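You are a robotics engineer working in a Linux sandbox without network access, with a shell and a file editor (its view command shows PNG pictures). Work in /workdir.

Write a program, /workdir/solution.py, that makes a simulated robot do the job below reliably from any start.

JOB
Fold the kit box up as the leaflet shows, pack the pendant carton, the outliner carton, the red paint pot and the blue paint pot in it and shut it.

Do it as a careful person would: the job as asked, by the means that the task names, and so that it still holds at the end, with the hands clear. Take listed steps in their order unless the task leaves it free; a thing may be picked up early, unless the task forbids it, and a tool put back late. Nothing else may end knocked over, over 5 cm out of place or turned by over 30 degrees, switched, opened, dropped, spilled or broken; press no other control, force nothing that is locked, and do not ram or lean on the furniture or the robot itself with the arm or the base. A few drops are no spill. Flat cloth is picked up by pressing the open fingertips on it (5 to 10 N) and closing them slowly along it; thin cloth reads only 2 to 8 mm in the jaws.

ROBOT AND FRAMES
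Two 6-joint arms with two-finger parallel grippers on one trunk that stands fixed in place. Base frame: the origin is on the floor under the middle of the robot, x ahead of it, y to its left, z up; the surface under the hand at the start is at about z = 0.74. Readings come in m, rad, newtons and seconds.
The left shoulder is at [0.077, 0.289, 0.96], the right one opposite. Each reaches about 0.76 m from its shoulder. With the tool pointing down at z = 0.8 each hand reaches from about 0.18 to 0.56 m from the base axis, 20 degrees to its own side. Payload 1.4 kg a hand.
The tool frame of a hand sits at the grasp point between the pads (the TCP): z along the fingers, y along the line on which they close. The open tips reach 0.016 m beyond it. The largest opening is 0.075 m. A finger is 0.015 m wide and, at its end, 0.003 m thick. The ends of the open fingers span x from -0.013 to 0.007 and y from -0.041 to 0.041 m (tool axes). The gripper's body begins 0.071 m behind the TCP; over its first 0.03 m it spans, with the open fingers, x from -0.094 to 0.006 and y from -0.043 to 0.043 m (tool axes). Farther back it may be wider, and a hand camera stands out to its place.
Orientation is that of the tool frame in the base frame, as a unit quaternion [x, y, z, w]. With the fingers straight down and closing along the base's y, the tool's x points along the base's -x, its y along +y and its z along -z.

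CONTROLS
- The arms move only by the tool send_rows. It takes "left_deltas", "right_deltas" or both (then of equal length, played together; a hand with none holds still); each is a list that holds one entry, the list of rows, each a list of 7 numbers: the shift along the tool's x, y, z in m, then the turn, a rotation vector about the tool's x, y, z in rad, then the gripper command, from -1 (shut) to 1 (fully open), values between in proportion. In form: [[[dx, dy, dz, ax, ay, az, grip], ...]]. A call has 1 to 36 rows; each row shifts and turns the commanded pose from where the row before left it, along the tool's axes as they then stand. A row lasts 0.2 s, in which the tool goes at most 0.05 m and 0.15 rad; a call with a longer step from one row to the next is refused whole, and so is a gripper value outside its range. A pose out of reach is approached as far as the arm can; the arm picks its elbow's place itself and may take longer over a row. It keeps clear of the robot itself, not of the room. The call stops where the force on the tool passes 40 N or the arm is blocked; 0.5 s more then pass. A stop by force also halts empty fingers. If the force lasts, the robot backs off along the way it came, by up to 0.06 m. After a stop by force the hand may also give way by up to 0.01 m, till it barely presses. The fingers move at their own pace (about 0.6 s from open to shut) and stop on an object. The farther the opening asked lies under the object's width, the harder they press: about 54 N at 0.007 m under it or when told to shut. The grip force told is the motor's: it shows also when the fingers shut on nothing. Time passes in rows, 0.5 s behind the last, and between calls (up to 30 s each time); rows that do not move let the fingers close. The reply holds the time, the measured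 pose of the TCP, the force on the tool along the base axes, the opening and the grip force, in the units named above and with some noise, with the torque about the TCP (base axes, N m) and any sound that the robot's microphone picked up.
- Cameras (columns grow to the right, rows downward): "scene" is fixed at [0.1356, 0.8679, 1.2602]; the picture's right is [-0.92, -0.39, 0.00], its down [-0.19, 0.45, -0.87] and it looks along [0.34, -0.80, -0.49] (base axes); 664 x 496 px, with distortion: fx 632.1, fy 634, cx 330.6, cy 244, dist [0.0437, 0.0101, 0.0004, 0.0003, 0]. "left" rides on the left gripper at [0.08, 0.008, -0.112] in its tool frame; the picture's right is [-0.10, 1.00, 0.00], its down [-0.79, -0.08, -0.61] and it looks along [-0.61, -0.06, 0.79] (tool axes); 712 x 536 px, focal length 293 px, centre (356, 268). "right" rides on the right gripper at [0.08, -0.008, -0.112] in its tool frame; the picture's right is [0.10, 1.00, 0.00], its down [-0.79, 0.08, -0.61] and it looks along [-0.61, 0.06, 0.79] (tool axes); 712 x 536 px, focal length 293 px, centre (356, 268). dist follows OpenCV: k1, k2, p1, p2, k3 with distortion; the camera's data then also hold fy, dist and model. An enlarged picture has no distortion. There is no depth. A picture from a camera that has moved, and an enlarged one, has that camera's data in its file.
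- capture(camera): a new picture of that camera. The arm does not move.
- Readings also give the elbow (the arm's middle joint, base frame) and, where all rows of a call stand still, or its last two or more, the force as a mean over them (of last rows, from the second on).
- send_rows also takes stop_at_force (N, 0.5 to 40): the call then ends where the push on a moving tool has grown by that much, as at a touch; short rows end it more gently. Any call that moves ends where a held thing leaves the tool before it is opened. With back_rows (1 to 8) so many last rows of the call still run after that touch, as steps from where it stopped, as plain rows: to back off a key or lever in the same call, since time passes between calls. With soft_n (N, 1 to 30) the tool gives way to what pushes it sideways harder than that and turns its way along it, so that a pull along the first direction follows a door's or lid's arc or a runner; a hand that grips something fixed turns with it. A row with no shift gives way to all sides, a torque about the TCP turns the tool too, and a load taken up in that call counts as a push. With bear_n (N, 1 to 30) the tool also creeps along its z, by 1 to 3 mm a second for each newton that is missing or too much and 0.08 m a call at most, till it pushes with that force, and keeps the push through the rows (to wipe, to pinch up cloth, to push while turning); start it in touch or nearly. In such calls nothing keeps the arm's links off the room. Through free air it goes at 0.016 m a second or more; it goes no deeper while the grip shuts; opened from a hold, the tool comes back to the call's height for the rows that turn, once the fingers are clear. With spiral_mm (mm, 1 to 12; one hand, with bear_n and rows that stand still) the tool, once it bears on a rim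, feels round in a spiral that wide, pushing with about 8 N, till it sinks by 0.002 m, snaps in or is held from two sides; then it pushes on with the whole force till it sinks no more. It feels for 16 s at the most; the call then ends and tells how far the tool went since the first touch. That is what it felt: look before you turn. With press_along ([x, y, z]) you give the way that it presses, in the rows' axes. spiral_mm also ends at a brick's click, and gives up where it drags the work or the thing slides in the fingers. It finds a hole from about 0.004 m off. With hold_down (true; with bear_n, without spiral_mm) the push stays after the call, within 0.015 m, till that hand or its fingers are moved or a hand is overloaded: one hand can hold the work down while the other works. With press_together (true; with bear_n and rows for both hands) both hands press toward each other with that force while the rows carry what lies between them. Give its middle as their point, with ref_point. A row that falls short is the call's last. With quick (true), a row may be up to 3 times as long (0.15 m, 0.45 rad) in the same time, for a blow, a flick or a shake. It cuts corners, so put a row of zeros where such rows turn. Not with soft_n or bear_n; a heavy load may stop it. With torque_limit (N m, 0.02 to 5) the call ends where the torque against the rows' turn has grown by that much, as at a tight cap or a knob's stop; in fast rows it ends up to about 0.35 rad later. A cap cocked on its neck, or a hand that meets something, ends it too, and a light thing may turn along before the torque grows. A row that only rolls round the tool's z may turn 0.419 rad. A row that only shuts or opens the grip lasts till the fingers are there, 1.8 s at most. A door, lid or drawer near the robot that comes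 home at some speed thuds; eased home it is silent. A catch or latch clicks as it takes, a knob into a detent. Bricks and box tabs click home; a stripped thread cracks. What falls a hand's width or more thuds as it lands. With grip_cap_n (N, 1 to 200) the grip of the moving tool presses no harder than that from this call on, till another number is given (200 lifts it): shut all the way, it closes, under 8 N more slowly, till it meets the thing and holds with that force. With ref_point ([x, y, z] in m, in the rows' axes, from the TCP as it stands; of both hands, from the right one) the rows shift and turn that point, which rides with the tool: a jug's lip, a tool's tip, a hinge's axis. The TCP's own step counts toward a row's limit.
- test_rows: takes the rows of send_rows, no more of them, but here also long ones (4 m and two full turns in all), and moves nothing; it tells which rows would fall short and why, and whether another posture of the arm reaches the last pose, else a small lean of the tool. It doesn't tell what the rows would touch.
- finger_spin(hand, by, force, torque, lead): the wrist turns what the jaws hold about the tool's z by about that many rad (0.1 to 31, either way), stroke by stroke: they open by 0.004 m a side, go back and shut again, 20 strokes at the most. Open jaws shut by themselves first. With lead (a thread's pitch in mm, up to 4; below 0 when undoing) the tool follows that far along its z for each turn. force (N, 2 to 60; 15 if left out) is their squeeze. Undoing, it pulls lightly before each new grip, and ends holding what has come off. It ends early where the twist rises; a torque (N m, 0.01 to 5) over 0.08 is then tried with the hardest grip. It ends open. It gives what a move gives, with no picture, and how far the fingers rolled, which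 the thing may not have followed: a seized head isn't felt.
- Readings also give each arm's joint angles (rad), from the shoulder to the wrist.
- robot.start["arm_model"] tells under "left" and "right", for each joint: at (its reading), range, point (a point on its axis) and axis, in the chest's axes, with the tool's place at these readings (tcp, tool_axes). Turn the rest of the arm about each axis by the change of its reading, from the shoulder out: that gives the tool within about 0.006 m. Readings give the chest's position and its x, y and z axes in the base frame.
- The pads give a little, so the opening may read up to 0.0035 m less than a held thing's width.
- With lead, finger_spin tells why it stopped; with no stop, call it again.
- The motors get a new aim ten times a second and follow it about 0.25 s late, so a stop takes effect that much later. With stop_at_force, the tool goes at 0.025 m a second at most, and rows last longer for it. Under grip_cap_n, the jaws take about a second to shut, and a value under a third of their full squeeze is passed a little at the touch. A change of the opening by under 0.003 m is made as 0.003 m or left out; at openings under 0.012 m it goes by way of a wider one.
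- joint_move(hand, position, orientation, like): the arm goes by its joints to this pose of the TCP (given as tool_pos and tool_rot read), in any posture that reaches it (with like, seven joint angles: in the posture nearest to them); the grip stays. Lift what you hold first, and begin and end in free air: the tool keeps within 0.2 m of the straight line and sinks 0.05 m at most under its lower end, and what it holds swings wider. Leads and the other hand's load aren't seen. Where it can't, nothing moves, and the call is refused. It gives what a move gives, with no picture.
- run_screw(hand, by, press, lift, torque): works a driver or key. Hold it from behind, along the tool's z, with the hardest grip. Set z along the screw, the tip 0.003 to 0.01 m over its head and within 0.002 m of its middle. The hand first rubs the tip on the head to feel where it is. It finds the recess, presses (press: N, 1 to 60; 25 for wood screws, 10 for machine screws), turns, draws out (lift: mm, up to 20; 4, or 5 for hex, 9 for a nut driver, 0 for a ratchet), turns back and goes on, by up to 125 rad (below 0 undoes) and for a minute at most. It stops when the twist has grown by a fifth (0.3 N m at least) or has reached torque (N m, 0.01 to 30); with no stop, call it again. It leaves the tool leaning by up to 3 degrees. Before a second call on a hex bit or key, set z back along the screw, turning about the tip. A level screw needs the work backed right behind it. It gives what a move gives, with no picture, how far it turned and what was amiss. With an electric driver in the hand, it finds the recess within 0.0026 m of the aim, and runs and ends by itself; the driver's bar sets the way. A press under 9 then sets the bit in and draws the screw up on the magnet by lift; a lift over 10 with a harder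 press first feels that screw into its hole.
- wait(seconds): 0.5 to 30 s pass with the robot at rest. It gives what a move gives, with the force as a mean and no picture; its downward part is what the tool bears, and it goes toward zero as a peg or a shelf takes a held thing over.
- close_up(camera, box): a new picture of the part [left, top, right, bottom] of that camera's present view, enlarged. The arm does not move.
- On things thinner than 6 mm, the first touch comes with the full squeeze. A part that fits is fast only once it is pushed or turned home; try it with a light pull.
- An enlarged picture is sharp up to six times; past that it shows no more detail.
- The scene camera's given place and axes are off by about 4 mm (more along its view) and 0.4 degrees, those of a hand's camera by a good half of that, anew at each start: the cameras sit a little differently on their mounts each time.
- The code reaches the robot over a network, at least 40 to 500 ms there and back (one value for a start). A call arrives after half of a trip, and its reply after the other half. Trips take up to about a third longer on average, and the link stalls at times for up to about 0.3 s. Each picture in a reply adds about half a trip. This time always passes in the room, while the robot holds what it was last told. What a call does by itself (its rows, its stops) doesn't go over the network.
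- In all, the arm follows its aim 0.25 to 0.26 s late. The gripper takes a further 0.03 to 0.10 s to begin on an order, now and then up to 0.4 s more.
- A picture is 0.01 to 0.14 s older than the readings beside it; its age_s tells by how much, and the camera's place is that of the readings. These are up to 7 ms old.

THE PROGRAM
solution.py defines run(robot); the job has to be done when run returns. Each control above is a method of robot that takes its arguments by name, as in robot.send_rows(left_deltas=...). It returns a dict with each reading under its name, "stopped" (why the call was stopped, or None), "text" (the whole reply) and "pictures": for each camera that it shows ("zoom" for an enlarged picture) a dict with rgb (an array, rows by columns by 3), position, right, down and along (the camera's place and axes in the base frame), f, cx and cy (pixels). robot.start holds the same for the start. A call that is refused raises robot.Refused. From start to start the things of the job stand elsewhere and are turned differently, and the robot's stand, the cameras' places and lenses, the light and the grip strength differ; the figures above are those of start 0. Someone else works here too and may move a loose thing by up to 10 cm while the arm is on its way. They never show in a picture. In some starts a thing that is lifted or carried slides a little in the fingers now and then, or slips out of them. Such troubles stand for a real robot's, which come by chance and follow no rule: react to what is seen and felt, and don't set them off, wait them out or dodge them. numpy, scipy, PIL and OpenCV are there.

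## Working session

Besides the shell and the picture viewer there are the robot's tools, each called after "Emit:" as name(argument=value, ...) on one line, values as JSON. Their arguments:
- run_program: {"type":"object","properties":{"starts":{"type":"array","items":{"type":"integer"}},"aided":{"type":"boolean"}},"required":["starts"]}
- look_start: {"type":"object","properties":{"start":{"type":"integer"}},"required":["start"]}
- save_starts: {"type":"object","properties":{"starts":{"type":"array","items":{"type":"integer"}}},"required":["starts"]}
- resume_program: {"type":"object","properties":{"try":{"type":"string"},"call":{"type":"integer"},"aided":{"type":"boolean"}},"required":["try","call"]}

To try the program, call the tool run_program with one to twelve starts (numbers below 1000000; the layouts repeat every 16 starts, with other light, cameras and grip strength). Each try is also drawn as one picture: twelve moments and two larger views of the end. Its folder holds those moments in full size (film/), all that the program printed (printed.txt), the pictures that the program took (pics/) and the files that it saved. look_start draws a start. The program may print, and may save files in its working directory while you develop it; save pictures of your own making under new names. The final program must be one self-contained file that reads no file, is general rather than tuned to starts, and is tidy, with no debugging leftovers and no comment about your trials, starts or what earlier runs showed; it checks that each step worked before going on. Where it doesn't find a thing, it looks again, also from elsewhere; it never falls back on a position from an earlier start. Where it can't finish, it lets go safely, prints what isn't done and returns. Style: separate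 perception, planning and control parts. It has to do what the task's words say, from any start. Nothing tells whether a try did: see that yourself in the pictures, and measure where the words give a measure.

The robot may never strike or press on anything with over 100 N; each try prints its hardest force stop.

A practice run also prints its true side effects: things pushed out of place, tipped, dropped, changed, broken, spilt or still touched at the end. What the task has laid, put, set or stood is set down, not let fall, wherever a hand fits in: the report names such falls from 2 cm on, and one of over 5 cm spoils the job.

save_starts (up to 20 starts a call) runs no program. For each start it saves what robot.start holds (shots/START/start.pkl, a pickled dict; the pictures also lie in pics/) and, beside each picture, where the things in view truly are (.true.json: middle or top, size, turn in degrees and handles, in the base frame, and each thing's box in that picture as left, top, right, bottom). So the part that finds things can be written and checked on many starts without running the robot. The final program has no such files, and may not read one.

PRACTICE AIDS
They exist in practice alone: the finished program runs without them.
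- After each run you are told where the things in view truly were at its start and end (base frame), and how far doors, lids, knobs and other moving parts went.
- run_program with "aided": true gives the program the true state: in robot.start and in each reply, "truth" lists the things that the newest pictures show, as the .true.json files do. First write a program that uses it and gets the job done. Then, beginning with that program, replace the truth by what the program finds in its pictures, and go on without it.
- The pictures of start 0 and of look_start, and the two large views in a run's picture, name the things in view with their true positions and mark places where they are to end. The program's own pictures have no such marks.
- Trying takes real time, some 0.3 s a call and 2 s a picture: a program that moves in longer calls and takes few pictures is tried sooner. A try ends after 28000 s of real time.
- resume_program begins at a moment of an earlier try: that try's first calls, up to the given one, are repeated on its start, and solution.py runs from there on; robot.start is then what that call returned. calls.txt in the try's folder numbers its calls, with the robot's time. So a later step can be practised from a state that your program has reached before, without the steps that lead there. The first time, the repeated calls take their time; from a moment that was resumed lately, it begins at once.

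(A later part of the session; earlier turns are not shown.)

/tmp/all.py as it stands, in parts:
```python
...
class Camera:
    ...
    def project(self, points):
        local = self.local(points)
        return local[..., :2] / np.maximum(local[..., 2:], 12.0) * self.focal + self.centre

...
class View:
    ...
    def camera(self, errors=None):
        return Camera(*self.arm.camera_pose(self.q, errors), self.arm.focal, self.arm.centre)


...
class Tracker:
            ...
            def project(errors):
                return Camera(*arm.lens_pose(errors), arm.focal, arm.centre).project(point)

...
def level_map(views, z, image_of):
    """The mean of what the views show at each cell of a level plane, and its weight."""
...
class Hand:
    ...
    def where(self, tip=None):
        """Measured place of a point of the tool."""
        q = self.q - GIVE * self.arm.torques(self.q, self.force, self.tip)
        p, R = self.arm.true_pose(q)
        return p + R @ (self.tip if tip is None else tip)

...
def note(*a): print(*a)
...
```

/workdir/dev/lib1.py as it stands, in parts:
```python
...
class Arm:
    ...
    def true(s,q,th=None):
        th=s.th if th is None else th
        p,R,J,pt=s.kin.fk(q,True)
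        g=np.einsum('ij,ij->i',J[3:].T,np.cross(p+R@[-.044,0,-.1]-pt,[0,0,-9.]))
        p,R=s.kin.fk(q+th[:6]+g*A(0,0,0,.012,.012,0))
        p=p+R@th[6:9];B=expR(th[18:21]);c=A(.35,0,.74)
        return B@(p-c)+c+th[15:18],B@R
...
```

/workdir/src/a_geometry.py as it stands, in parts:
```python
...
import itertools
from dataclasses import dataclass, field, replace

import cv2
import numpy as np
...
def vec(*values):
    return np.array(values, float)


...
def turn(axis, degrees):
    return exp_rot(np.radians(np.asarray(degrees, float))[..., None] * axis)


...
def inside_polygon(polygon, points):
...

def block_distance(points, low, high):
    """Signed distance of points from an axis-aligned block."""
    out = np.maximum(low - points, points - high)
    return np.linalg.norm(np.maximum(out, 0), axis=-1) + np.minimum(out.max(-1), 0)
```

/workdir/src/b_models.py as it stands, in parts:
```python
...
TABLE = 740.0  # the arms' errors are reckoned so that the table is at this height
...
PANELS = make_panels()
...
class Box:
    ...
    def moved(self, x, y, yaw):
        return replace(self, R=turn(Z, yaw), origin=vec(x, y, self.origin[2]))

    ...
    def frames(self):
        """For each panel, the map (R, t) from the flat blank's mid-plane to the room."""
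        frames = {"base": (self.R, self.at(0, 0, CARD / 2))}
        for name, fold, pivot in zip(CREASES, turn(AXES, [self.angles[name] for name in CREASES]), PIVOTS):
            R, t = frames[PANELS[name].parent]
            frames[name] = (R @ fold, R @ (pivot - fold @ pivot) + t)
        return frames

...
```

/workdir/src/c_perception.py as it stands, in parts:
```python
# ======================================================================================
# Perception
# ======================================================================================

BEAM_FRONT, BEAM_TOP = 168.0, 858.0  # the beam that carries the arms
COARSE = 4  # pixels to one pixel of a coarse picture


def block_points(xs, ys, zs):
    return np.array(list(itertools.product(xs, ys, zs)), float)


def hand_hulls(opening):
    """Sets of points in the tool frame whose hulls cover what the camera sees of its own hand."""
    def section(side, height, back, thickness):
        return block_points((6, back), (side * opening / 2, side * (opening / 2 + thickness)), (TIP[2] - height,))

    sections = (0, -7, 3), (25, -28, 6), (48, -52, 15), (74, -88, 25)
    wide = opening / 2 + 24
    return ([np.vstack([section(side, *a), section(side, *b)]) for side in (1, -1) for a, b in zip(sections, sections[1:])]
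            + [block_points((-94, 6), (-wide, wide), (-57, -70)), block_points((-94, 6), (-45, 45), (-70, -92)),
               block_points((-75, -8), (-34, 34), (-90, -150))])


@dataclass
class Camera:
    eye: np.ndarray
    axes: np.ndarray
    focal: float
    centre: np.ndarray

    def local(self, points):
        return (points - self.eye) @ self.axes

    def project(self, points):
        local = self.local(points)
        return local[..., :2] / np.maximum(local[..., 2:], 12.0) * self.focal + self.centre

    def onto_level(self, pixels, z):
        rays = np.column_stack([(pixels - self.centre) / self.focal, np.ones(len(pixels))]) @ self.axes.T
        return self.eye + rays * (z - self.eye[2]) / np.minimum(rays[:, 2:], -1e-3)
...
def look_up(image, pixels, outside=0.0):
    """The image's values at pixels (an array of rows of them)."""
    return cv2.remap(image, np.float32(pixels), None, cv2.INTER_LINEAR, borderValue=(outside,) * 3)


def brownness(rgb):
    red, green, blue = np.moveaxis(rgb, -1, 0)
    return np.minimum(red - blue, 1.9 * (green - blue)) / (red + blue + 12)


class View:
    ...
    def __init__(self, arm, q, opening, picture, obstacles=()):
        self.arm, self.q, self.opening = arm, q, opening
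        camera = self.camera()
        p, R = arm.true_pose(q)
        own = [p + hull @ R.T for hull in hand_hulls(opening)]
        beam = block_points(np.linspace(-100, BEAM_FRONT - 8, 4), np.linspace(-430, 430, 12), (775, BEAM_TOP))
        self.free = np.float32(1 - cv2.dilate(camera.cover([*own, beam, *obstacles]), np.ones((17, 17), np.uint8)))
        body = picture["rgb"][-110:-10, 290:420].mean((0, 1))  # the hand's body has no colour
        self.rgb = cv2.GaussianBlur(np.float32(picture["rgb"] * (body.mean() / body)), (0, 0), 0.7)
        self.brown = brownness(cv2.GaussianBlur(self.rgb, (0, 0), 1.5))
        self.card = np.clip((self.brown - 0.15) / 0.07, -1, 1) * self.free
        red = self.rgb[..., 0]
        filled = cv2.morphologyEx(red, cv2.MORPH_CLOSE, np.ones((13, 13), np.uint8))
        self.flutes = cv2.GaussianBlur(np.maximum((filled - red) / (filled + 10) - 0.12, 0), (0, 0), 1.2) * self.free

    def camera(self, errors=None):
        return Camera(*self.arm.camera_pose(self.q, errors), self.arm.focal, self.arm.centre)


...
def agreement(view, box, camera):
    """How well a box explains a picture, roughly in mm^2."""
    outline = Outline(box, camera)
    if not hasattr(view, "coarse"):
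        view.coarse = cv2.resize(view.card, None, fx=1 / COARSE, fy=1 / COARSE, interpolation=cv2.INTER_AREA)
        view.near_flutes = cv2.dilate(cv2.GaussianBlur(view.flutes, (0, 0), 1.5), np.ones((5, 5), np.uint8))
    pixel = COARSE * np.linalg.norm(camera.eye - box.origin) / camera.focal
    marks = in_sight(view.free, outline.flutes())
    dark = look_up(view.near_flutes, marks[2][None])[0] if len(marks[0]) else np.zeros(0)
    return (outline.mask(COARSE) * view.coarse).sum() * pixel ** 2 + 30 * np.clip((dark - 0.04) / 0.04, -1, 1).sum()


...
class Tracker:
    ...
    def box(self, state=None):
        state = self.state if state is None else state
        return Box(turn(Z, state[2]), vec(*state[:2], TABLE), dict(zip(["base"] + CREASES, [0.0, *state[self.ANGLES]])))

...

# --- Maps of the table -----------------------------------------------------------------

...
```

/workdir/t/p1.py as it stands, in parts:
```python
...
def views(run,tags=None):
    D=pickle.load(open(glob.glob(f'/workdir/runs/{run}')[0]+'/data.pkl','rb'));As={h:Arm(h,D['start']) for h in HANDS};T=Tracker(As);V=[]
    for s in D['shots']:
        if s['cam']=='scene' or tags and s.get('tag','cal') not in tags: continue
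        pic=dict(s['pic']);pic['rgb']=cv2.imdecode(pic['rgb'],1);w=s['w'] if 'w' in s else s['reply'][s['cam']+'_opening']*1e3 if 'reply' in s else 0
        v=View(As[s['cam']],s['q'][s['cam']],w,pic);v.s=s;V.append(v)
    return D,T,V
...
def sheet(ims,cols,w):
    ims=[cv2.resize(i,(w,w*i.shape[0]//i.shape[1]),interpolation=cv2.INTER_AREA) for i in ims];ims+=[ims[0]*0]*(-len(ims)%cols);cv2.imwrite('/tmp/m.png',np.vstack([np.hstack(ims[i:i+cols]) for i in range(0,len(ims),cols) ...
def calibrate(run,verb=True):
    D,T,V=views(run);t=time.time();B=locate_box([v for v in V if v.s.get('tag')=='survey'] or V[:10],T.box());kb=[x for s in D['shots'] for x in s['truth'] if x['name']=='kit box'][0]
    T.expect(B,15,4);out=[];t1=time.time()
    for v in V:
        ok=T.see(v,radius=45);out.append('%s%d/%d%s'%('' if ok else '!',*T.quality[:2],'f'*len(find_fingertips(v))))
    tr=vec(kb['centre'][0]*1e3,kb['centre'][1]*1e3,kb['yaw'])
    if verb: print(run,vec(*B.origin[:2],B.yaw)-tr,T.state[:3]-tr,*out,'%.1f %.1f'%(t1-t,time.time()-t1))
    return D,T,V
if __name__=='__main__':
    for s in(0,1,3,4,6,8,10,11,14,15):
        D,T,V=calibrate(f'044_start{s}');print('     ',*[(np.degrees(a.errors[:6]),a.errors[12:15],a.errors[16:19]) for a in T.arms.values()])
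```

```bash
cd /workdir && cat sim.py; python3 - <<'P'
import json,glob
print(open(glob.glob('/workdir/shots/0/pics/*scene.true.json')[0]).read()[:3500])
P
```

```text
"own rough physics model of blank + two soft arms, same API as the robot"
import sys,pickle,glob,os,time,numpy as np,mujoco,cv2
def load(*extra):
    G={'__name__':'sol'};src=''.join(open(f).read() for f in sorted(glob.glob('/workdir/src/[a-f]_*.py')))+open('/workdir/dev/aid.py').read()+''.join(open(f'/workdir/dev/{e}.py').read() for e in extra)
    exec(compile(src,'/tmp/all.py','exec'),G);open('/tmp/all.py','w').write(src);G['KEEP']=False;G['SIM']=True
    return G
LIM={'side':135,'inner':155,'top':155,'front':160,'back':160,'lid':160}
f3=lambda v:' '.join('%.6f'%x for x in np.ravel(v))
class Sim:
    Refused=RuntimeError
    def __init__(s,G,pose=(367,32,4),state={},mu=.35,muf=.7,mut=.35,seed=0,err=0.,lock=(),load=0.):
        s.G=G;s.start=pickle.load(open('/workdir/shots/9/start.pkl','rb'));P=G['PANELS'];s.names=[n for n in P if n!='base'];rng=np.random.default_rng(seed);s.lock=list(lock);s.latched=False
        meshes=[];s.polys={}
        def mesh(n,pts): meshes.append(f'<mesh name="{n}" vertex="{f3(np.array(pts)/1e3)}"/>');return n
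        def panel(n):
            p=P[n];o=np.array(p.outline,float);pv=np.array(p.pivot,float)
            if n=='inner': o=o[o[:,1]>-192]
            rel=pv-(np.array(P[p.parent].pivot) if p.parent else 0);area=cv2.contourArea(o.astype(np.float32))*1e-6
            g=f'<geom type="mesh" mesh="{mesh(n,[(*(v-pv),z) for v in o for z in(-1.5,1.5)])}" mass="{area*.5}" friction="{mu}" contype="1" conaffinity="7"/>'+''.join(panel(c) for c in P if P[c].parent==n)
            if not p.parent: return f'<body name="base" pos="{pose[0]/1e3} {pose[1]/1e3} .7415" euler="0 0 {np.radians(pose[2])}"><joint type="free" armature="1e-4"/>{g}</body>'
            return f'<body name="{n}" pos="{f3(rel/1e3)} 0"><joint name="{n}" axis="{f3(p.axis)} 0" range="-.3 {np.radians(LIM.get(n.rstrip("+-"),160))}" armature="1e-4" damping=".004" solreflimit=".004 1" solimplimit=".99 .999 .001"/>{g}</body>'
        box=panel('base');arms='';act='';eq=''
        for sd in(1,-1):
            cs=lambda h,b,t:[(x,sd*y,15.5-h) for x in(6,b) for y in(0,t)]
            mesh(f'f{sd}a',cs(0,-7,3)+cs(25,-28,6));mesh(f'f{sd}b',cs(25,-28,6)+cs(48,-52,14));mesh(f'f{sd}c',cs(48,-52,14)+cs(72,-88,23))
        for h in('left','right'):
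            m=np.array([1,-1 if h=='left' else 1,1.]);t='';n=0
            for j,(pos,ax) in enumerate(zip([(60,-300,960),(20,0,0),(0,0,264),(-60,0,245),(0,0,74),(0,0,0)],[2,1,1,1,0,1])):
                kp=G['STIFFNESS'][j]/1e3;a=f3(np.eye(3)[ax]*m*m[1]);I='<inertial pos="0 0 0" mass=".2" diaginertia="1e-4 1e-4 1e-4"/>'
                give=f'<joint axis="{a}" stiffness="83" damping="1" armature=".002"/>' if j in(3,4) else ''
                t+=f'<body pos="{f3(np.array(pos)*m/1e3)}" gravcomp="1">{I}<joint name="{h}{j}" axis="{a}" armature="{kp*1e-3}" damping="{kp*.08}" frictionloss="{kp*G["DEAD_BAND"][j]*rng.uniform(.8,1.2)}" solimpfriction=".99 .999 .001" solreffriction=".004 1"/>{give}'
                act+=f'<position joint="{h}{j}" kp="{kp}"/>'
            Rz=G['Arm'].ZERO_TURN;pt=(Rz@G['Arm'].TOOL)*m;Rz=Rz*np.outer(m,m);C=f'contype="2" conaffinity="{4|(16 if h=="left" else 8)}" priority="1" friction="{muf}" mass=".02"'.replace('contype="2"',f'contype="{2|(8 if h=="left" else 16)}"')
            t+=f'<body name="{h}" pos="{f3(pt/1e3)}" xyaxes="{f3(Rz[:,0])} {f3(Rz[:,1])}" gravcomp="1"><geom type="box" pos="-.044 0 -.086" size=".05 .043 .015" {C}/><geom type="cylinder" pos="-.044 0 -.14" size=".029 .05" {C}/><geom type="capsule" fromto="0 0 -.12 .08 0 -.118" size=".008" {C}/><geom type="sphere" pos=".086 0 -.114" size=".022" {C}/>'
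            for sd in(1,-1): t+=f'<body gravcomp="1"><joint name="{h}f{sd}" type="slide" axis="0 {sd} 0" range="0 .0375" armature=".5" damping="60"/>'+''.join(f'<geom type="mesh" mesh="f{sd}{k}" {C}/>' for k in'abc')+'</body>'
            arms+=t+'</body>'*7;eq+=f'<joint joint1="{h}f1" joint2="{h}f-1" solref=".004 1" solimp=".99 .999 .001"/>';act+=f'<position joint="{h}f1" kp="30000" forcerange="-108 108"/>'
        eq+='<connect name="latch" body1="inner" body2="base" anchor="0 -.0497 0" active="false" solref=".02 1"/>'
        s.m=M=mujoco.MjModel.from_xml_string(f'''<mujoco><compiler angle="radian"/><option timestep=".001" integrator="implicitfast" cone="elliptic" impratio="10"><flag multiccd="enable"/></option>
<default><geom solref=".004 1" solimp=".98 .995 .001"/></default><asset>{"".join(meshes)}</asset><worldbody><geom type="plane" size="2 2 1" pos="0 0 .74" contype="4" conaffinity="0" friction="{mut}" priority="1"/>{box}{arms}</worldbody><equality>{eq}</equality><actuator>{act}</actuator></mujoco>''')
        s.d=D=mujoco.MjData(M);J=lambda n:M.joint(n).id;s.j=np.array([J(n) for n in s.names]);s.qa=M.jnt_qposadr[s.j];s.da=M.jnt_dofadr[s.j]
        M.eq_data[-1,3:6]=(0,-.0747,.0033);M.dof_solimp[s.da,:2]=.99,.999;M.dof_solref[s.da,0]=.004
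        s.L=np.array([{'side':156,'back ear':48,'front ear':48,'front':155,'top':147,'inner':147,'back':153,'lid':145,'flap':134,'wing':140}[n.rstrip('+-')] for n in s.names])/156*rng.uniform(1-err*.1,1+err*.1,len(s.names))
        s.mx=np.array([float(state.get(n,(0,0))[0]) for n in s.names]);D.qpos[s.qa]=np.radians([state.get(n,(0,0))[1] for n in s.names])
        s.h={}
        for i,h in enumerate(('left','right')):
            a=G['Arm'](h,s.start);qa=M.jnt_qposadr[[J(f'{h}{j}') for j in range(6)]];off=rng.normal(0,1,6)*err*np.array([.004,.003,.003,.005,.005,.005])
            s.h[h]=dict(a=a,qa=qa,c=slice(7*i,7*i+6),g=7*i+6,fa=M.jnt_qposadr[[J(f'{h}f1'),J(f'{h}f-1')]],off=off,cmd=a.start_joints.copy(),grip=.075,cap=54)
            D.qpos[qa]=D.ctrl[7*i:7*i+6]=a.start_joints+off;D.qpos[s.h[h]['fa']]=D.ctrl[7*i+6]=.0375
        if state.get('inner',(0,0))[1]>=100 and state['top'][1]>=80: s.latched=True;D.eq_active[-1]=1
        M.body_mass[M.body('base').id]+=load
        s.ang=np.zeros(len(s.names));s.step(.3);s.start={**s.start,**s.reply(),'truth':s.truth()};s.film=[]
    def place(s,rig,h,q,w=0):
        "teleport"
        H=s.h[h];s.d.qpos[H['qa']]=s.d.ctrl[H['c']]=q+H['off'];H['cmd']=q.copy();s.d.qpos[H['fa']]=s.d.ctrl[H['g']]=w/2e3;H['grip']=w/1e3;x=rig.hands[h];x.aim=x.command=q.copy();x.grip=w;rig.link.reply=s.reply()
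    def step(s,T,goal={}):
        M,D=s.m,s.d;n=int(round(T/.01));a={h:D.ctrl[s.h[h]['c']].copy() for h in goal}
        for k in range(n):
            th=s.ang=np.degrees(D.qpos[s.qa]);mx=s.mx=np.maximum(s.mx,th);My=s.L*np.interp(mx,[14,40],[.19,.14]);top=np.maximum(mx,14);rest=np.maximum(.52*top-7,0)
            M.jnt_stiffness[s.j]=.89*My/np.radians(top-rest);M.qpos_spring[s.qa]=np.radians(rest);M.dof_frictionloss[s.da]=.11*My*np.interp(mx,[14,30],[.4,1])
            for h,H in s.h.items():
                if h in goal: D.ctrl[H['c']]=a[h]+(goal[h]+H['off']-a[h])*(k+1)/n
                D.ctrl[H['g']]+=np.clip(H['grip']/2-D.ctrl[H['g']],-6e-4,6e-4);M.actuator_forcerange[H['g']]=-2*H['cap'],108
            mujoco.mj_step(M,D,10)
            if not s.latched and s.gap()<LATCH: s.latched=True;D.eq_active[-1]=1
    def gap(s):
        b,i=s.d.body('base'),s.d.body('inner');return np.linalg.norm(b.xmat.reshape(3,3).T@(i.xpos+i.xmat.reshape(3,3)@(0,-.0497,0)-b.xpos)-(0,-.0747,.0033))*1e3
    def reply(s):
        r=dict(stopped=None,text='',time_s=s.d.time)
        for h,H in s.h.items():
            r[h+'_joint angles']=list(np.insert(s.d.qpos[H['qa']]-H['off'],2,0));r[h+'_opening']=s.d.qpos[H['fa']].sum();r[h+'_gripper_force']=max(-s.d.actuator_force[H['g']]/2,0)
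        return r
    def send_rows(s,grip_cap_n=None,**kw):
        rows={h:kw[h+'_deltas'][0] for h in s.h if h+'_deltas' in kw};was=s.latched
        for k in range(len(list(rows.values())[0])):
            goal={}
            for h in rows:
                H=s.h[h];r=np.array(rows[h][k]);p,R=H['a'].pose(H['cmd']);H['cmd']=goal[h]=H['a'].joints(p+R@r[:3]*1e3,R@s.G['exp_rot'](r[3:6]));H['grip']=(r[6]+1)*.0375
                if grip_cap_n: H['cap']=min(grip_cap_n,54)
            s.step(.2,goal)
        s.step(.4);return {**s.reply(),'heard':'click' if s.latched>was else ''}
    def wait(s,seconds):
        s.step(min(seconds,.5));full=(.6*s.ang+7*.876)/(.52+.48*.1236);s.mx=np.where((full>s.mx)&(s.ang>14),s.mx+(full-s.mx)*(1-np.exp(-(seconds+2)/6)),s.mx);return s.reply()
    def truth(s):
        b=s.d.body('base');R=b.xmat.reshape(3,3);inv={v:k for k,v in s.G['NAMES'].items()}
        return [dict(name='kit box',centre=list(b.xpos),yaw=np.degrees(np.arctan2(R[1,0],R[0,0])))]+[dict(name='kit box '+inv[n],now=a) for n,a in zip(s.names,s.ang)]
    def capture(s,camera,**k): return {**s.reply(),'truth':s.truth(),'pictures':{camera:dict(rgb=None)}}
    def close_up(s,**k):
        s.film.append(s.d.qpos.copy());return s.capture('zoom')
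    def draw(s,frames,view=(70,25),at=(0,-60,40),scale=1.5,cols=4,size=(320,240)):
        M,D=s.m,mujoco.MjData(s.m);ims=[];az,el=np.radians(view);d=np.array([np.cos(az)*np.cos(el),np.sin(az)*np.cos(el),np.sin(el)]);r=np.array([-np.sin(az),np.cos(az),0]);u=np.cross(d,r)
        from scipy.spatial import ConvexHull
        for q in frames:
            D.qpos[:]=q;mujoco.mj_kinematics(M,D);b=D.body('base');Rb=b.xmat.reshape(3,3);im=np.full((size[1],size[0],3),235,np.uint8);zb=np.full(im.shape[:2],-1e9);yy,xx=np.mgrid[:size[1],:size[0]]
            for g in range(M.ngeom):
                if M.geom_type[g]==7: k=M.geom_dataid[g];V=M.mesh_vert[M.mesh_vertadr[k]:][:M.mesh_vertnum[k]]
                elif M.geom_type[g]==6: V=np.array([(x,y,z) for x in(-1,1) for y in(-1,1) for z in(-1,1)])*M.geom_size[g]
                else: continue
                V=((V@D.geom_xmat[g].reshape(3,3).T+D.geom_xpos[g]-b.xpos)@Rb*1e3-at)@np.array([r,-u,d]).T*scale+(size[0]/2,size[1]/2,0);H=ConvexHull(V);card=M.geom_contype[g]==1
                for t,e in zip(H.simplices,H.equations):
                    if e[2]<.02: continue
                    mk=cv2.fillConvexPoly(np.zeros(im.shape[:2],np.uint8),np.int32(V[t,:2]*8),1,8,3)>0;z=-(e[0]*xx+e[1]*yy+e[3])/e[2];mk&=np.minimum(z,V[t,2].max())>zb;zb[mk]=np.minimum(z,V[t,2].max())[mk]
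                    im[mk]=np.array((90+g*37%60,160+g*53%50,230) if card else(150,150,150))*(.55+.45*abs(e[:3]@(.4,-.6,.7)))
            ims.append(im)
        ims+=[ims[0]*0]*(-len(ims)%cols);cv2.imwrite('/tmp/m.png',np.vstack([np.hstack(ims[i:i+cols]) for i in range(0,len(ims),cols)]))
LATCH=2.5
def trial(G,fn,quiet=False,**kw):
    G['Arm'].misreading=lambda s,q,e:e[...,:6]+0*q;G['GIVE'][:]=0,0,0,12e-6,12e-6,0
    sim=Sim(G,**kw);rig=G['begin'](sim);G['VERB']=not quiet;rig.room.box=G['SPY'].box()
    for h in rig.hands.values(): sim.place(rig,h.name,rig.parking(h))
    try: out=fn(rig)
    except G['Trouble'] as e: out='TROUBLE %s'%e
    return sim,out
TRAY={**{n+s:(135,a) for s in'+-' for n,a in(('side',67),('back ear',68),('front ear',68))}}
def contacts(sim,only=('left','right')):
    M,D=sim.m,sim.d;b=D.body('base');Rb=b.xmat.reshape(3,3);out={}
    for i,c in enumerate(D.contact):
        f=np.zeros(6);mujoco.mj_contactForce(M,D,i,f);F=c.frame.reshape(3,3).T@f[:3];g=list(c.geom)
        nm=[M.body(M.geom_bodyid[k]).name or ('f%d'%(M.geom_bodyid[k]%2)) for k in g]
        if only and not any(n[:2] in('f0','f1') or n in only for n in nm) or 'world' in nm and not any(n[:2] in('f0','f1') for n in nm): continue
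        if nm[1][:2] in('f0','f1') or nm[1] in only: F=-F;nm=nm[::-1]
        e=out.setdefault('>'.join(nm),[0,0,0]);w=np.linalg.norm(F);e[0]=e[0]+F@Rb;e[1]=e[1]+w*((c.pos-b.xpos)@Rb*1e3);e[2]+=w
    return ' '.join(f'{k} F{np.round(v[0],1)}@{np.round(v[1]/v[2]).astype(int)}' for k,v in out.items() if v[2]>.2)
{"time_s": 0.0, "things": [{"name": "kit box", "centre": [0.39, 0.134, 0.741], "size": [0.153, 0.163, 0.003], "yaw": -17.0, "tilt": 0, "foot_top_z": [0.74, 0.743], "box": [292, 254, 444, 342]}, {"name": "pendant carton", "centre": [0.564, -0.222, 0.75], "size": [0.052, 0.052, 0.02], "yaw": -150.0, "tilt": 0, "foot_top_z": [0.74, 0.76], "box": [335, 168, 365, 189]}, {"name": "kit box inside", "top": [0.391, 0.136, 0.743], "size": [0.126, 0.126], "yaw": -17.0}, {"name": "outliner carton", "centre": [0.446, -0.129, 0.75], "size": [0.085, 0.028, 0.02], "yaw": -173.0, "tilt": 0, "foot_top_z": [0.74, 0.76], "box": [366, 197, 415, 219]}, {"name": "red paint pot", "centre": [0.59, -0.005, 0.752], "size": [0.039, 0.039, 0.024], "yaw": 13.0, "tilt": 0, "foot_top_z": [0.74, 0.764], "box": [278, 210, 301, 232]}, {"name": "blue paint pot", "centre": [0.33, -0.154, 0.752], "size": [0.039, 0.039, 0.024], "yaw": -10.0, "tilt": 0, "foot_top_z": [0.74, 0.764], "box": [445, 202, 469, 223]}, {"name": "kit box left side", "centre": [0.292, 0.164, 0.741], "moves": "turns", "axis": [0.29, 0.96, 0.0], "pivot": [0.317, 0.157, 0.741], "now": -0.0, "shut_open": [90.0, 0.0], "box": [378, 289, 474, 358]}, {"name": "kit box left front ear", "centre": [0.261, 0.061, 0.741], "handles": [[0.264, 0.037, 0.741]], "moves": "turns", "axis": [-0.96, 0.29, 0.0], "pivot": [0.268, 0.09, 0.741], "now": -0.0, "shut_open": [90.0, 0.0], "box": [444, 273, 487, 303]}, {"name": "kit box front wall", "centre": [0.359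, 0.031, 0.741], "moves": "turns", "axis": [-0.96, 0.29, 0.0], "pivot": [0.367, 0.056, 0.741], "now": -0.0, "shut_open": [90.0, 0.0], "box": [362, 241, 463, 289]}, {"name": "kit box wall top", "centre": [0.35, 0.002, 0.741], "moves": "turns", "axis": [-0.96, 0.29, 0.0], "pivot": [0.351, 0.006, 0.741], "now": -0.0, "shut_open": [90.0, 0.0], "box": [383, 241, 462, 273]}, {"name": "kit box inner wall", "centre": [0.342, -0.026, 0.741], "handles": [[0.336, -0.043, 0.741]], "moves": "turns", "axis": [-0.96, 0.29, 0.0], "pivot": [0.349, -0.001, 0.741], "now": -0.0, "shut_open": [90.0, 0.0], "box": [385, 230, 477, 272]}, {"name": "kit box left back ear", "centre": [0.323, 0.267, 0.741], "handles": [[0.339, 0.286, 0.741]], "moves": "turns", "axis": [0.96, -0.29, 0.0], "pivot": [0.314, 0.239, 0.741], "now": 0.0, "shut_open": [90.0, 0.0], "box": [352, 340, 411, 378]}, {"name": "kit box back wall", "centre": [0.422, 0.238, 0.741], "moves": "turns", "axis": [0.96, -0.29, 0.0], "pivot": [0.414, 0.212, 0.741], "now": -0.0, "shut_open": [90.0, 0.0], "box": [265, 297, 378, 362]}, {"name": "kit box right side", "centre": [0.489, 0.104, 0.741], "moves": "turns", "axis": [-0.29, -0.96, 0.0], "pivot": [0.463, 0.112, 0.741], "now": -0.0, "shut_open": [90.0, 0.0], "box": [268, 244, 360, 297]}, {"name": "kit box right front ear", "centre": [0.458, 0.002, 0.741], "handles": [[0.447, -0.019, 0.741]], "moves": "turns", "axis": [-0.96, 0.29, 0.0], "pivot": [0.467, 0.029, 0.741], "now": -0.0, "shut_open": [90.0, 0.0], "box": [337, 233, 381, 254]}, {"name": "kit box right back ear", "centre": [0.52, 0.207, 0.741], "handles": [[0.523, 0.23, 0.741]], "moves": "turns", "axis": [0.96, -0.29, 0.0], "pivot": [0.512, 0.179, 0.741], "now": 0.0, "shut_open": [90.0, 0.0], "box": [243, 284, 292, 315]}]}
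```

View /workdir/start0/pics/000_scene.png

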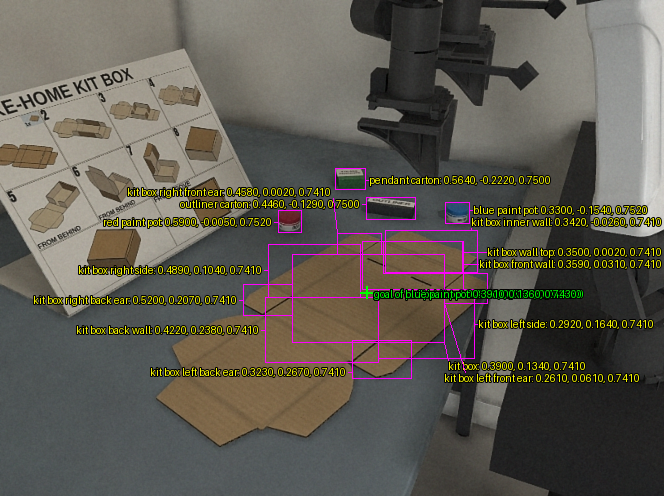

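```bash
cd /workdir && cp -r src bak/src_$(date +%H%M) && cat > t/p4.py <<'P'
from p1 import *
ims=[]
for s in(0,1,3,4,6,8,10,11,14,15):
    D,T,V=calibrate(f'044_start{s}',False);S=[v for v in V if v.s['tag']=='survey']
    im=np.dstack([level_map(S,740,lambda v:v.rgb[...,c]*110/np.percentile(v.rgb,70))[0] for c in(2,1,0)]);im=np.clip(im,0,255).astype(np.uint8)[::-1,::-1].copy()
    cv2.putText(im,str(s),(5,20),0,.7,(0,255,255),2);ims.append(im)
sheet(ims,4,400)
P
cd t && python3 p4.py
```

```text
(no output)
```

View /tmp/m.png

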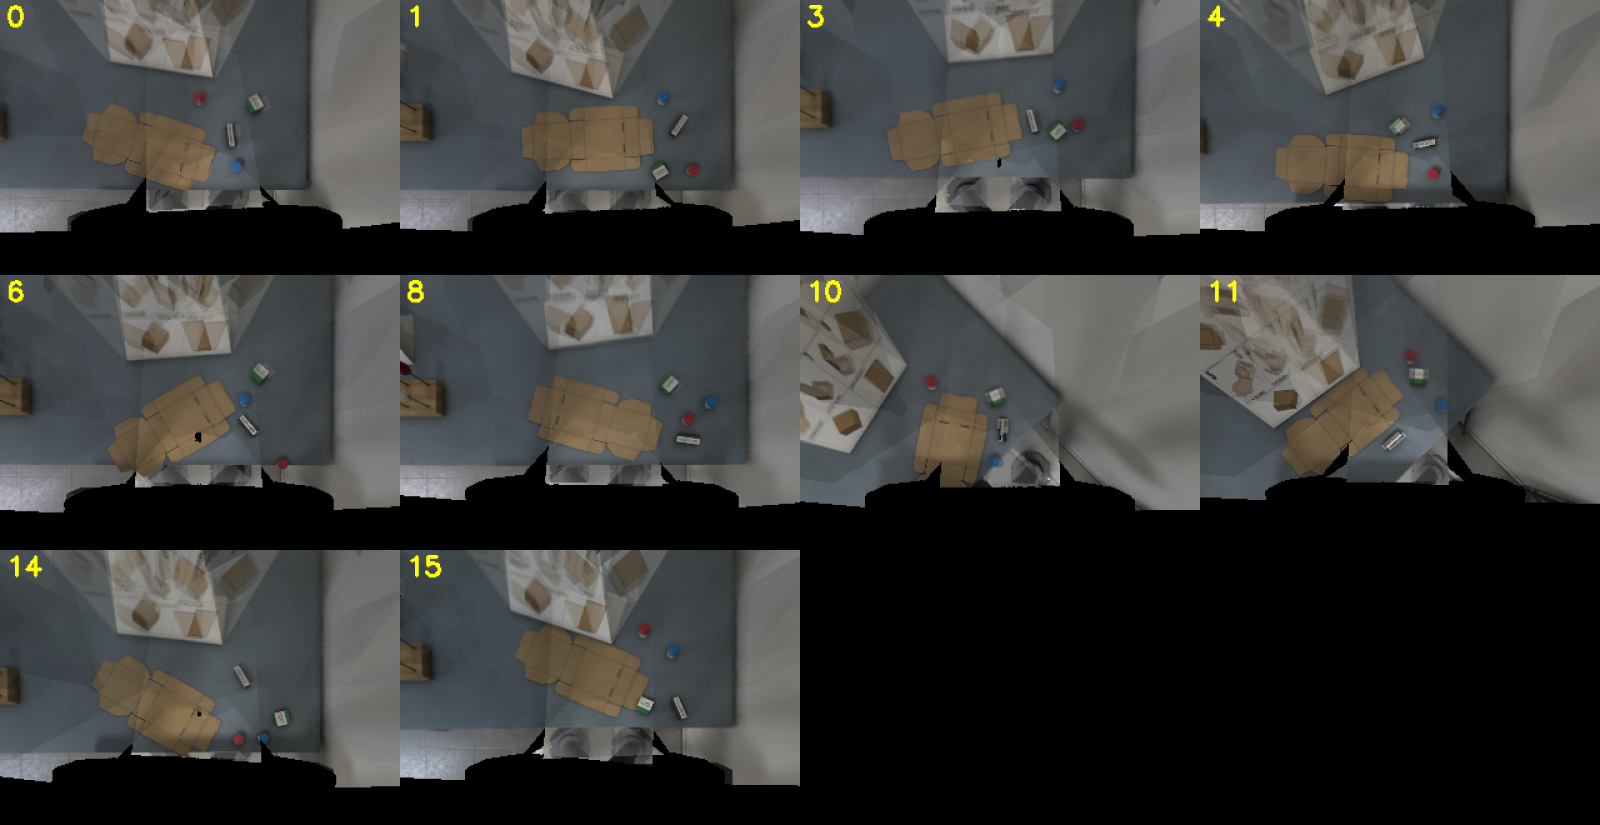

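```bash
cd /workdir && cat > t/p5.py <<'P'
from p1 import *
ITEMS=['pendant carton','outliner carton','red paint pot','blue paint pot']
def things(D):
    T={}
    for s in D['shots']:
        for x in s['truth'] or []: T[x['name']]=x
    return T
if __name__=='__main__':
  ims=[]
  for s in(0,1,3,4,6,8,10,11,14,15):
    D,T,V=calibrate(f'044_start{s}',False);S=[v for v in V if v.s['tag']=='survey'];Th=things(D)
    for n in ITEMS:
        p=np.array(Th[n]['centre'])*1e3
        c=[(np.linalg.norm(v.camera().eye-p),i,v.camera().project(p)) for i,v in enumerate(S)]
        c=[x for x in sorted(c,key=lambda x:x[0]) if 45<x[2][0]<665 and 45<x[2][1]<490 and S[x[1]].free[int(x[2][1]),int(x[2][0])]>0]
        if not c: ims.append(np.zeros((180,180,3),np.uint8));continue
        u,w=np.int32(c[0][2]);v=S[c[0][1]];im=np.clip(v.rgb[w-45:w+45,u-45:u+45,::-1]*110/np.percentile(v.rgb,70),0,255).astype(np.uint8);im=cv2.resize(im,None,fx=2,fy=2)
        cv2.putText(im,'%d n%d d%.0f'%(s,len(c),c[0][0]),(2,14),0,.5,(0,255,255),1);ims.append(im)
  sheet(ims,8,180)
P
cd t && python3 p5.py
```

```text
(no output)
```

View /tmp/m.png

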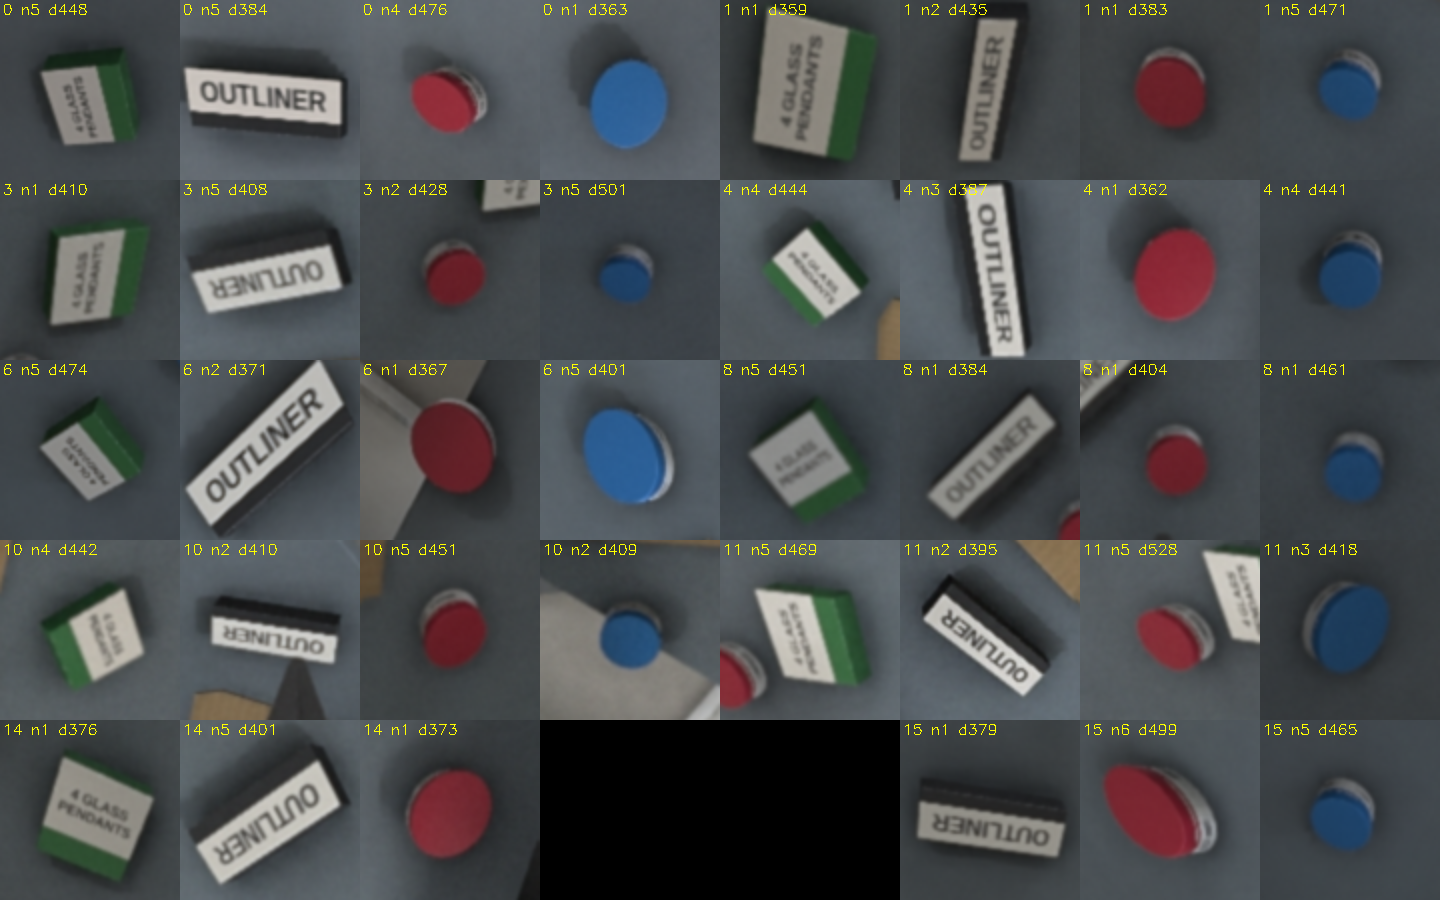

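```bash
cd /workdir
python3 - <<'P'
import re
s=open('src/b_models.py').read()
s=s.replace('''# ======================================================================================
# Model of an arm
''','''# ======================================================================================
# Models of the other things
# ======================================================================================

@dataclass
class Placed:
    """Something that stands on a level surface."""
    origin: np.ndarray = None
    yaw: float = 0.0

    def at(self, x, y, z):
        return self.origin + turn(Z, self.yaw) @ vec(x, y, z)

    def local(self, points):
        return (points - self.origin) @ turn(Z, self.yaw)


class Table(Placed):
    """Its near right corner; x runs along the wall, y along the near edge."""

    def support(self, points):
        """How far points are from the edges; negative beyond them."""
        return self.local(points)[..., :2].min(-1)

    def wall_distance(self, points):
        return self.local(points)[..., 1]


class Leaflet(Placed):
    """The middle of its bottom edge; it leans back toward its x."""
    WIDTH, DEPTH, HEIGHT = 420.0, 140.0, 265.0

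    def distance(self, points):
        x, y, z = np.moveaxis(self.local(points), -1, 0)
        before = (self.DEPTH * z - self.HEIGHT * x) / np.hypot(self.DEPTH, self.HEIGHT)
        return np.hypot(np.maximum(np.maximum(before, z - self.HEIGHT), 0), np.maximum(np.abs(y) - self.WIDTH / 2, 0))


@dataclass
class Item(Placed):
    """A thing to pack: a carton with a white label, or a pot with a coloured lid."""
    name: str = ""
    size: tuple = ()
    colour: str = None  # of the lid, or of the stripe beside the label
    label: float = 0.0  # its width; a pot has none

    def distance(self, points):
        local, (length, width, height) = self.local(points), self.size
        if not self.label:
            local = np.stack([np.linalg.norm(local[..., :2], axis=-1), 0 * local[..., 1], local[..., 2]], -1)
        return block_distance(local, vec(-length / 2, -width / 2, 0), vec(length / 2, width / 2, height))


ITEMS = [Item(name="pendant carton", size=(52, 52, 20), colour="green", label=39),
         Item(name="outliner carton", size=(85, 28, 20), label=21),
         Item(name="red paint pot", size=(39, 39, 24), colour="red"),
         Item(name="blue paint pot", size=(39, 39, 24), colour="blue")]


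# ======================================================================================
# Model of an arm
''')
open('src/b_models.py','w').write(s)
s=open('src/a_geometry.py').read()
s=s.replace('''def block_distance''','''def block_points(xs, ys, zs):
    return np.array(list(itertools.product(xs, ys, zs)), float)


def block_distance''')
s=s.replace("from dataclasses import dataclass, field, replace\n","from dataclasses import dataclass, field, replace\nfrom functools import cached_property\n")
open('src/a_geometry.py','w').write(s)
s=open('src/c_perception.py').read()
s=s.replace('''def block_points(xs, ys, zs):
    return np.array(list(itertools.product(xs, ys, zs)), float)


''','')
a=s.index('        self.brown = brownness');b=s.index('    def camera(self, errors=None)')
s=s[:a]+'''        self.light = np.log(self.rgb.min(-1) + 8)
        self.light -= np.median(self.light[self.free > 0])

    @cached_property
    def shows(self):
        """For some kinds of surface, an image that is 1 where they show and -1 elsewhere."""
        red, green, blue = np.moveaxis(self.rgb, -1, 0)
        brown = brownness(cv2.GaussianBlur(self.rgb, (0, 0), 1.5))
        kinds = {"card": (brown - 0.15) / 0.07,
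                 "table": (np.maximum(-brown, brown - 0.11) - 0.04) / 0.04,
                 "red": ((red - np.maximum(green, blue)) / (red + 10) - 0.45) / 0.15,
                 "blue": ((blue - red) / (blue + 10) - 0.46) / 0.12,
                 "green": ((green - np.maximum(red, blue)) / (green + 30) - 0.18) / 0.2}
        return {kind: np.clip(image, -1, 1) * self.free for kind, image in kinds.items()} | {"light": self.light}

    @cached_property
    def flutes(self):
        red = self.rgb[..., 0]
        filled = cv2.morphologyEx(red, cv2.MORPH_CLOSE, np.ones((13, 13), np.uint8))
        return cv2.GaussianBlur(np.maximum((filled - red) / (filled + 10) - 0.12, 0), (0, 0), 1.2) * self.free

    @cached_property
    def near_flutes(self):
        return cv2.dilate(cv2.GaussianBlur(self.flutes, (0, 0), 1.5), np.ones((5, 5), np.uint8))

    @cached_property
    def coarse_card(self):
        return cv2.resize(self.shows["card"], None, fx=1 / COARSE, fy=1 / COARSE, interpolation=cv2.INTER_AREA)

'''+s[b:]
a=s.index('    if not hasattr(view, "coarse")');b=s.index('    pixel = COARSE * np.linalg')
s=s[:a]+s[b:]
s=s.replace('view.coarse).sum()','view.coarse_card).sum()')
a=s.index('# --- Maps of the table')
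s=s[:a]+'''# --- Finding things in maps of the table -----------------------------------------------

class Survey:
    """Maps of level planes, made of some views."""

    def __init__(self, views, middle=(450, 0), half=(550, 800), cell=5.0):
        self.views, self.cell = views, cell
        self.grid = np.stack(np.meshgrid(*(m + np.arange(-h, h, cell) for m, h in zip(middle, half)), indexing="ij"), -1)

    def points(self, z):
        return np.dstack([self.grid, np.full(self.grid.shape[:2], z)])

    def map(self, kind, z):
        """The mean of what the views show at each cell; near views count more."""
        points, total, weight = self.points(z), 0.0, 1e-6
        for view in self.views:
            camera = view.camera()
            pixels, local = camera.project(points), camera.local(points)
            seen = (look_up(view.free, pixels) > 0.99) * (local[..., 2] > 40) * (400 / np.linalg.norm(local, axis=-1)) ** 3
            total, weight = total + seen * look_up(view.shows[kind], pixels), weight + seen
        return np.float32(total / weight)

    def match(self, parts, yaws, allowed=True):
        """The origin and yaw at which a pattern scores best, and its score. A part of the pattern is a map and
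        points (x, y); it scores the map's mean over them."""
        reach = int(max(np.linalg.norm(points[:, :2], axis=1).max() for _, points in parts) / self.cell) + 2
        best = (-np.inf, None, 0.0)
        for yaw in yaws:
            total = np.where(allowed, 0.0, -9.0)
            for image, points in parts:
                pattern = np.zeros((2 * reach + 1,) * 2, np.float32)
                cells = np.int32(np.round(points[:, :2] @ turn(Z, yaw)[:2, :2].T / self.cell)) + reach
                np.add.at(pattern, tuple(cells.T), 1 / len(points))
                total = total + cv2.filter2D(image, -1, pattern, borderType=cv2.BORDER_CONSTANT)
            if total.max() > best[0]:
                best = (total.max(), vec(*self.grid.reshape(-1, 2)[total.argmax()], TABLE), yaw)
        return best[1], best[2], best[0]


def patch(x0, x1, y0, y1, step=4.0):
    return block_points(np.arange(x0 + step / 2, x1, step), np.arange(y0 + step / 2, y1, step), (0,))


def find_table(views):
    survey = Survey(views)
    top = survey.map("table", TABLE)
    inside = np.vstack([patch(0, 25, 0, 900), patch(0, 400, 0, 25)])
    outside = np.vstack([patch(-25, 0, -25, 900), patch(0, 400, -25, 0)])
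    origin, yaw, score = survey.match([(top, inside), (-top, outside)], np.arange(-70, 71, 2))
    return Table(origin, yaw) if score > 0.5 else None


def find_leaflet(views, table):
    survey, half = Survey(views), Leaflet.WIDTH / 2
    top = survey.map("table", TABLE)
    ends = np.vstack([patch(-10, 10, y, y + 25) for y in (half + 5, -half - 30)])
    parts = [(-top, patch(0, 15, -half, half)), (top, patch(-15, 0, -half, half)), (top / 2, ends)]
    origin, yaw, score = survey.match(parts, table.yaw + np.arange(-50, 51, 2), table.support(survey.points(TABLE)) > 150)
    return Leaflet(origin, yaw) if score > 1.0 else None


def locate_box(views, box):
    """Searches the whole table for a box that is folded like this one."""
    survey, grid = Survey(views), patch(-132, 132, -196, 332, 8)
    points = np.vstack([grid[inside_polygon(PANELS[name].outline, grid)] @ R.T + t
                        for name, (R, t) in box.moved(0, 0, 0).frames().items()])
    levels = 25 * np.round((points[:, 2] - TABLE) / 25)
    parts = [(survey.map("card", TABLE + level) * np.float32(np.mean(levels == level)), points[levels == level])
             for level in set(levels)]
    origin, yaw, score = survey.match(parts, np.arange(-180, 180, 4))
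    return box.moved(*origin[:2], yaw) if score > 0.25 else None


def item_pattern(survey, item, z, band):
    """The rim of the label or lid of an item that stands at height z, inside and outside."""
    (length, width, height), grid = item.size, patch(-60, 60, -60, 60, survey.cell / 2)
    if item.label:
        shift = (width - item.label) / 2 * bool(item.colour)
        beyond = (np.abs(grid[:, :2] - (0, shift)) - (length / 2, item.label / 2)).max(1)
        image = survey.map("light", z + height)
    else:
        beyond = np.linalg.norm(grid, axis=1) - length / 2
        image = survey.map(item.colour, z + height - 3) / 2
    parts = [(image, grid[(beyond < 0) & (beyond > -band)]), (-image, grid[(beyond > 0) & (beyond < band)])]
    if item.label and item.colour:
        stripe = patch(-length / 2, length / 2, -width / 2, width / 2 - item.label, survey.cell / 2)
        parts.append((survey.map(item.colour, z + height) * 0.3, stripe))
    return parts


def measure_item(view, item, doubt=15):
    """The item's exact place, if the view shows it about where it is thought to be."""
    survey = Survey([view], item.origin[:2], (doubt + 56,) * 2, 1.0)
    near = np.linalg.norm(survey.grid - item.origin[:2], axis=-1) < doubt
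    yaws = [item.yaw + flip + step for flip in (0, 180) for step in range(-16, 17, 2)] if item.label else [0]
    origin, yaw, score = survey.match(item_pattern(survey, item, item.origin[2], 3), yaws, near)
    return replace(item, origin=vec(*origin[:2], item.origin[2]), yaw=yaw) if score > 0.4 else None


def find_item(views, item, possible):
    """Searches the places that are possible."""
    survey = Survey(views, (430, 0), (350, 600), 3.0)
    yaws = range(-180, 180, 10) if item.label else [0]
    origin, yaw, score = survey.match(item_pattern(survey, item, TABLE, 7), yaws, possible(survey.points(TABLE)))
    note(item.name, '%.2f' % score)
    return replace(item, origin=origin, yaw=yaw) if score > 0.3 else None
'''
open('src/c_perception.py','w').write(s)
P
cat > t/p6.py <<'P'
from p5 import *
ims=[]
for s in(0,1,3,4,6,8,10,11,14,15):
    D,T,V=calibrate(f'044_start{s}',False);S=[v for v in V if v.s['tag']=='survey'];Th=things(D);t=time.time();log=[];G['note']=lambda *a:log.append(a[1])
    tb=find_table(S);lf=find_leaflet(S,tb);t1=time.time()
    its=[find_item(V,it,lambda p:(tb.support(p)>0)&(lf.distance(p)>15)) for it in G['ITEMS']];t2=time.time()
    out=[]
    for it,l in zip(its,log):
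        if not it: out.append('NONE'+l);continue
        p=np.array(Th[it.name]['centre'])*1e3;out.append('%s %s'%(l,(it.origin-p)[:2].round().astype(int))+(' %.0f'%((it.yaw-Th[it.name]['yaw']+180)%360-180) if it.label else ''))
    L=Th.get('leaflet');print(s,'tb',tb.origin[:2],tb.yaw,'lf',lf.origin[:2],lf.yaw,L and (lf.local(np.array(L['centre'])*1e3),L['yaw'],L['size']),'\n    ',' | '.join(out),'%.1f %.1f'%(t1-t,t2-t1))
    sv=Survey(S);im=np.uint8(cv2.cvtColor(sv.map('table',740),cv2.COLOR_GRAY2BGR)*100+128);P=sv.points(740)
    im[np.abs(tb.support(P))<3]=0,0,255;im[(lf.distance(P)>0)&(lf.distance(P)<5)]=0,255,0
    for it in its:
        if it: im[it.distance(P+10*Z)<0]=255,0,0
    ims.append(im[::-1,::-1])
sheet(ims,4,320)
P
cd t && python3 p6.py
```

```text
0 tb [ 240. -425.] 0 lf [715. 150.] -8 None 
     0.75 [5 0] 0 | 0.58 [3 0] 3 | 0.46 [ 0 -1] | 0.64 [2 4] 1.8 1.6
1 tb [ 240. -525.] 0 lf [655. 150.] -14 None 
     0.77 [-1  1] -1 | 0.68 [-4 -1] -177 | 0.59 [-1  4] | 0.62 [-5  1] 1.8 1.6
3 tb [ 285. -525.] 0 lf [760. -10.] 6 None 
     0.82 [-1  1] 5 | 0.66 [0 2] -175 | 0.60 [0 0] | 0.60 [1 0] 1.9 1.5
4 tb [ 190. -425.] 0 lf [685. 100.] 20 None 
     0.83 [-2  0] -2 | 0.95 [-6 -1] -180 | 0.58 [-2  1] | 0.67 [-4  0] 1.9 1.6
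6 tb [ 240. -520.] 0 lf [665.  80.] 4 None 
     0.75 [-2  0] 2 | 0.78 [3 0] -1 | 0.60 [1 4] | 0.65 [-3  1] 1.8 1.5
8 tb [ 240. -585.] 0 lf [725. -10.] 8 None 
     0.65 [ 7 -1] 4 | 0.68 [ 0 -1] 178 | 0.57 [ 6 -4] | 0.73 [ 8 -3] 1.9 1.6
10 tb [ 495. -245.] 44 lf [460. 480.] 56 (array([ 99.5,   4.4, 133. ]), -33.0, [0.42, 0.193, 0.265]) 
     0.72 [-1 -2] -6 | 0.99 [-1  1] -178 | 0.56 [-3 -2] | 0.67 [-1  1] 1.9 1.6
11 tb [ 560. -380.] 44 lf [485. 350.] 34 (array([105., -25., 133.]), -54.0, [0.42, 0.193, 0.265]) 
     0.72 [-5 -3] 4 | 0.83 [-5 -5] 179 | 0.44 [-6  1] | 0.67 [-4 -1] 1.8 1.4
14 tb [ 190. -480.] 0 lf [640. 120.] -6 None 
     0.80 [ 1 -2] -4 | 0.70 [-1  3] -180 | 0.53 [2 1] | 0.64 [ 2 -2] 1.8 1.6
15 tb [ 290. -530.] 0 lf [680. 145.] -18 None 
     0.85 [ 3 -1] 5 | 0.62 [ 4 -7] -4 | 0.47 [ 3 -2] | 0.61 [ 2 -5] 1.8 1.5
```

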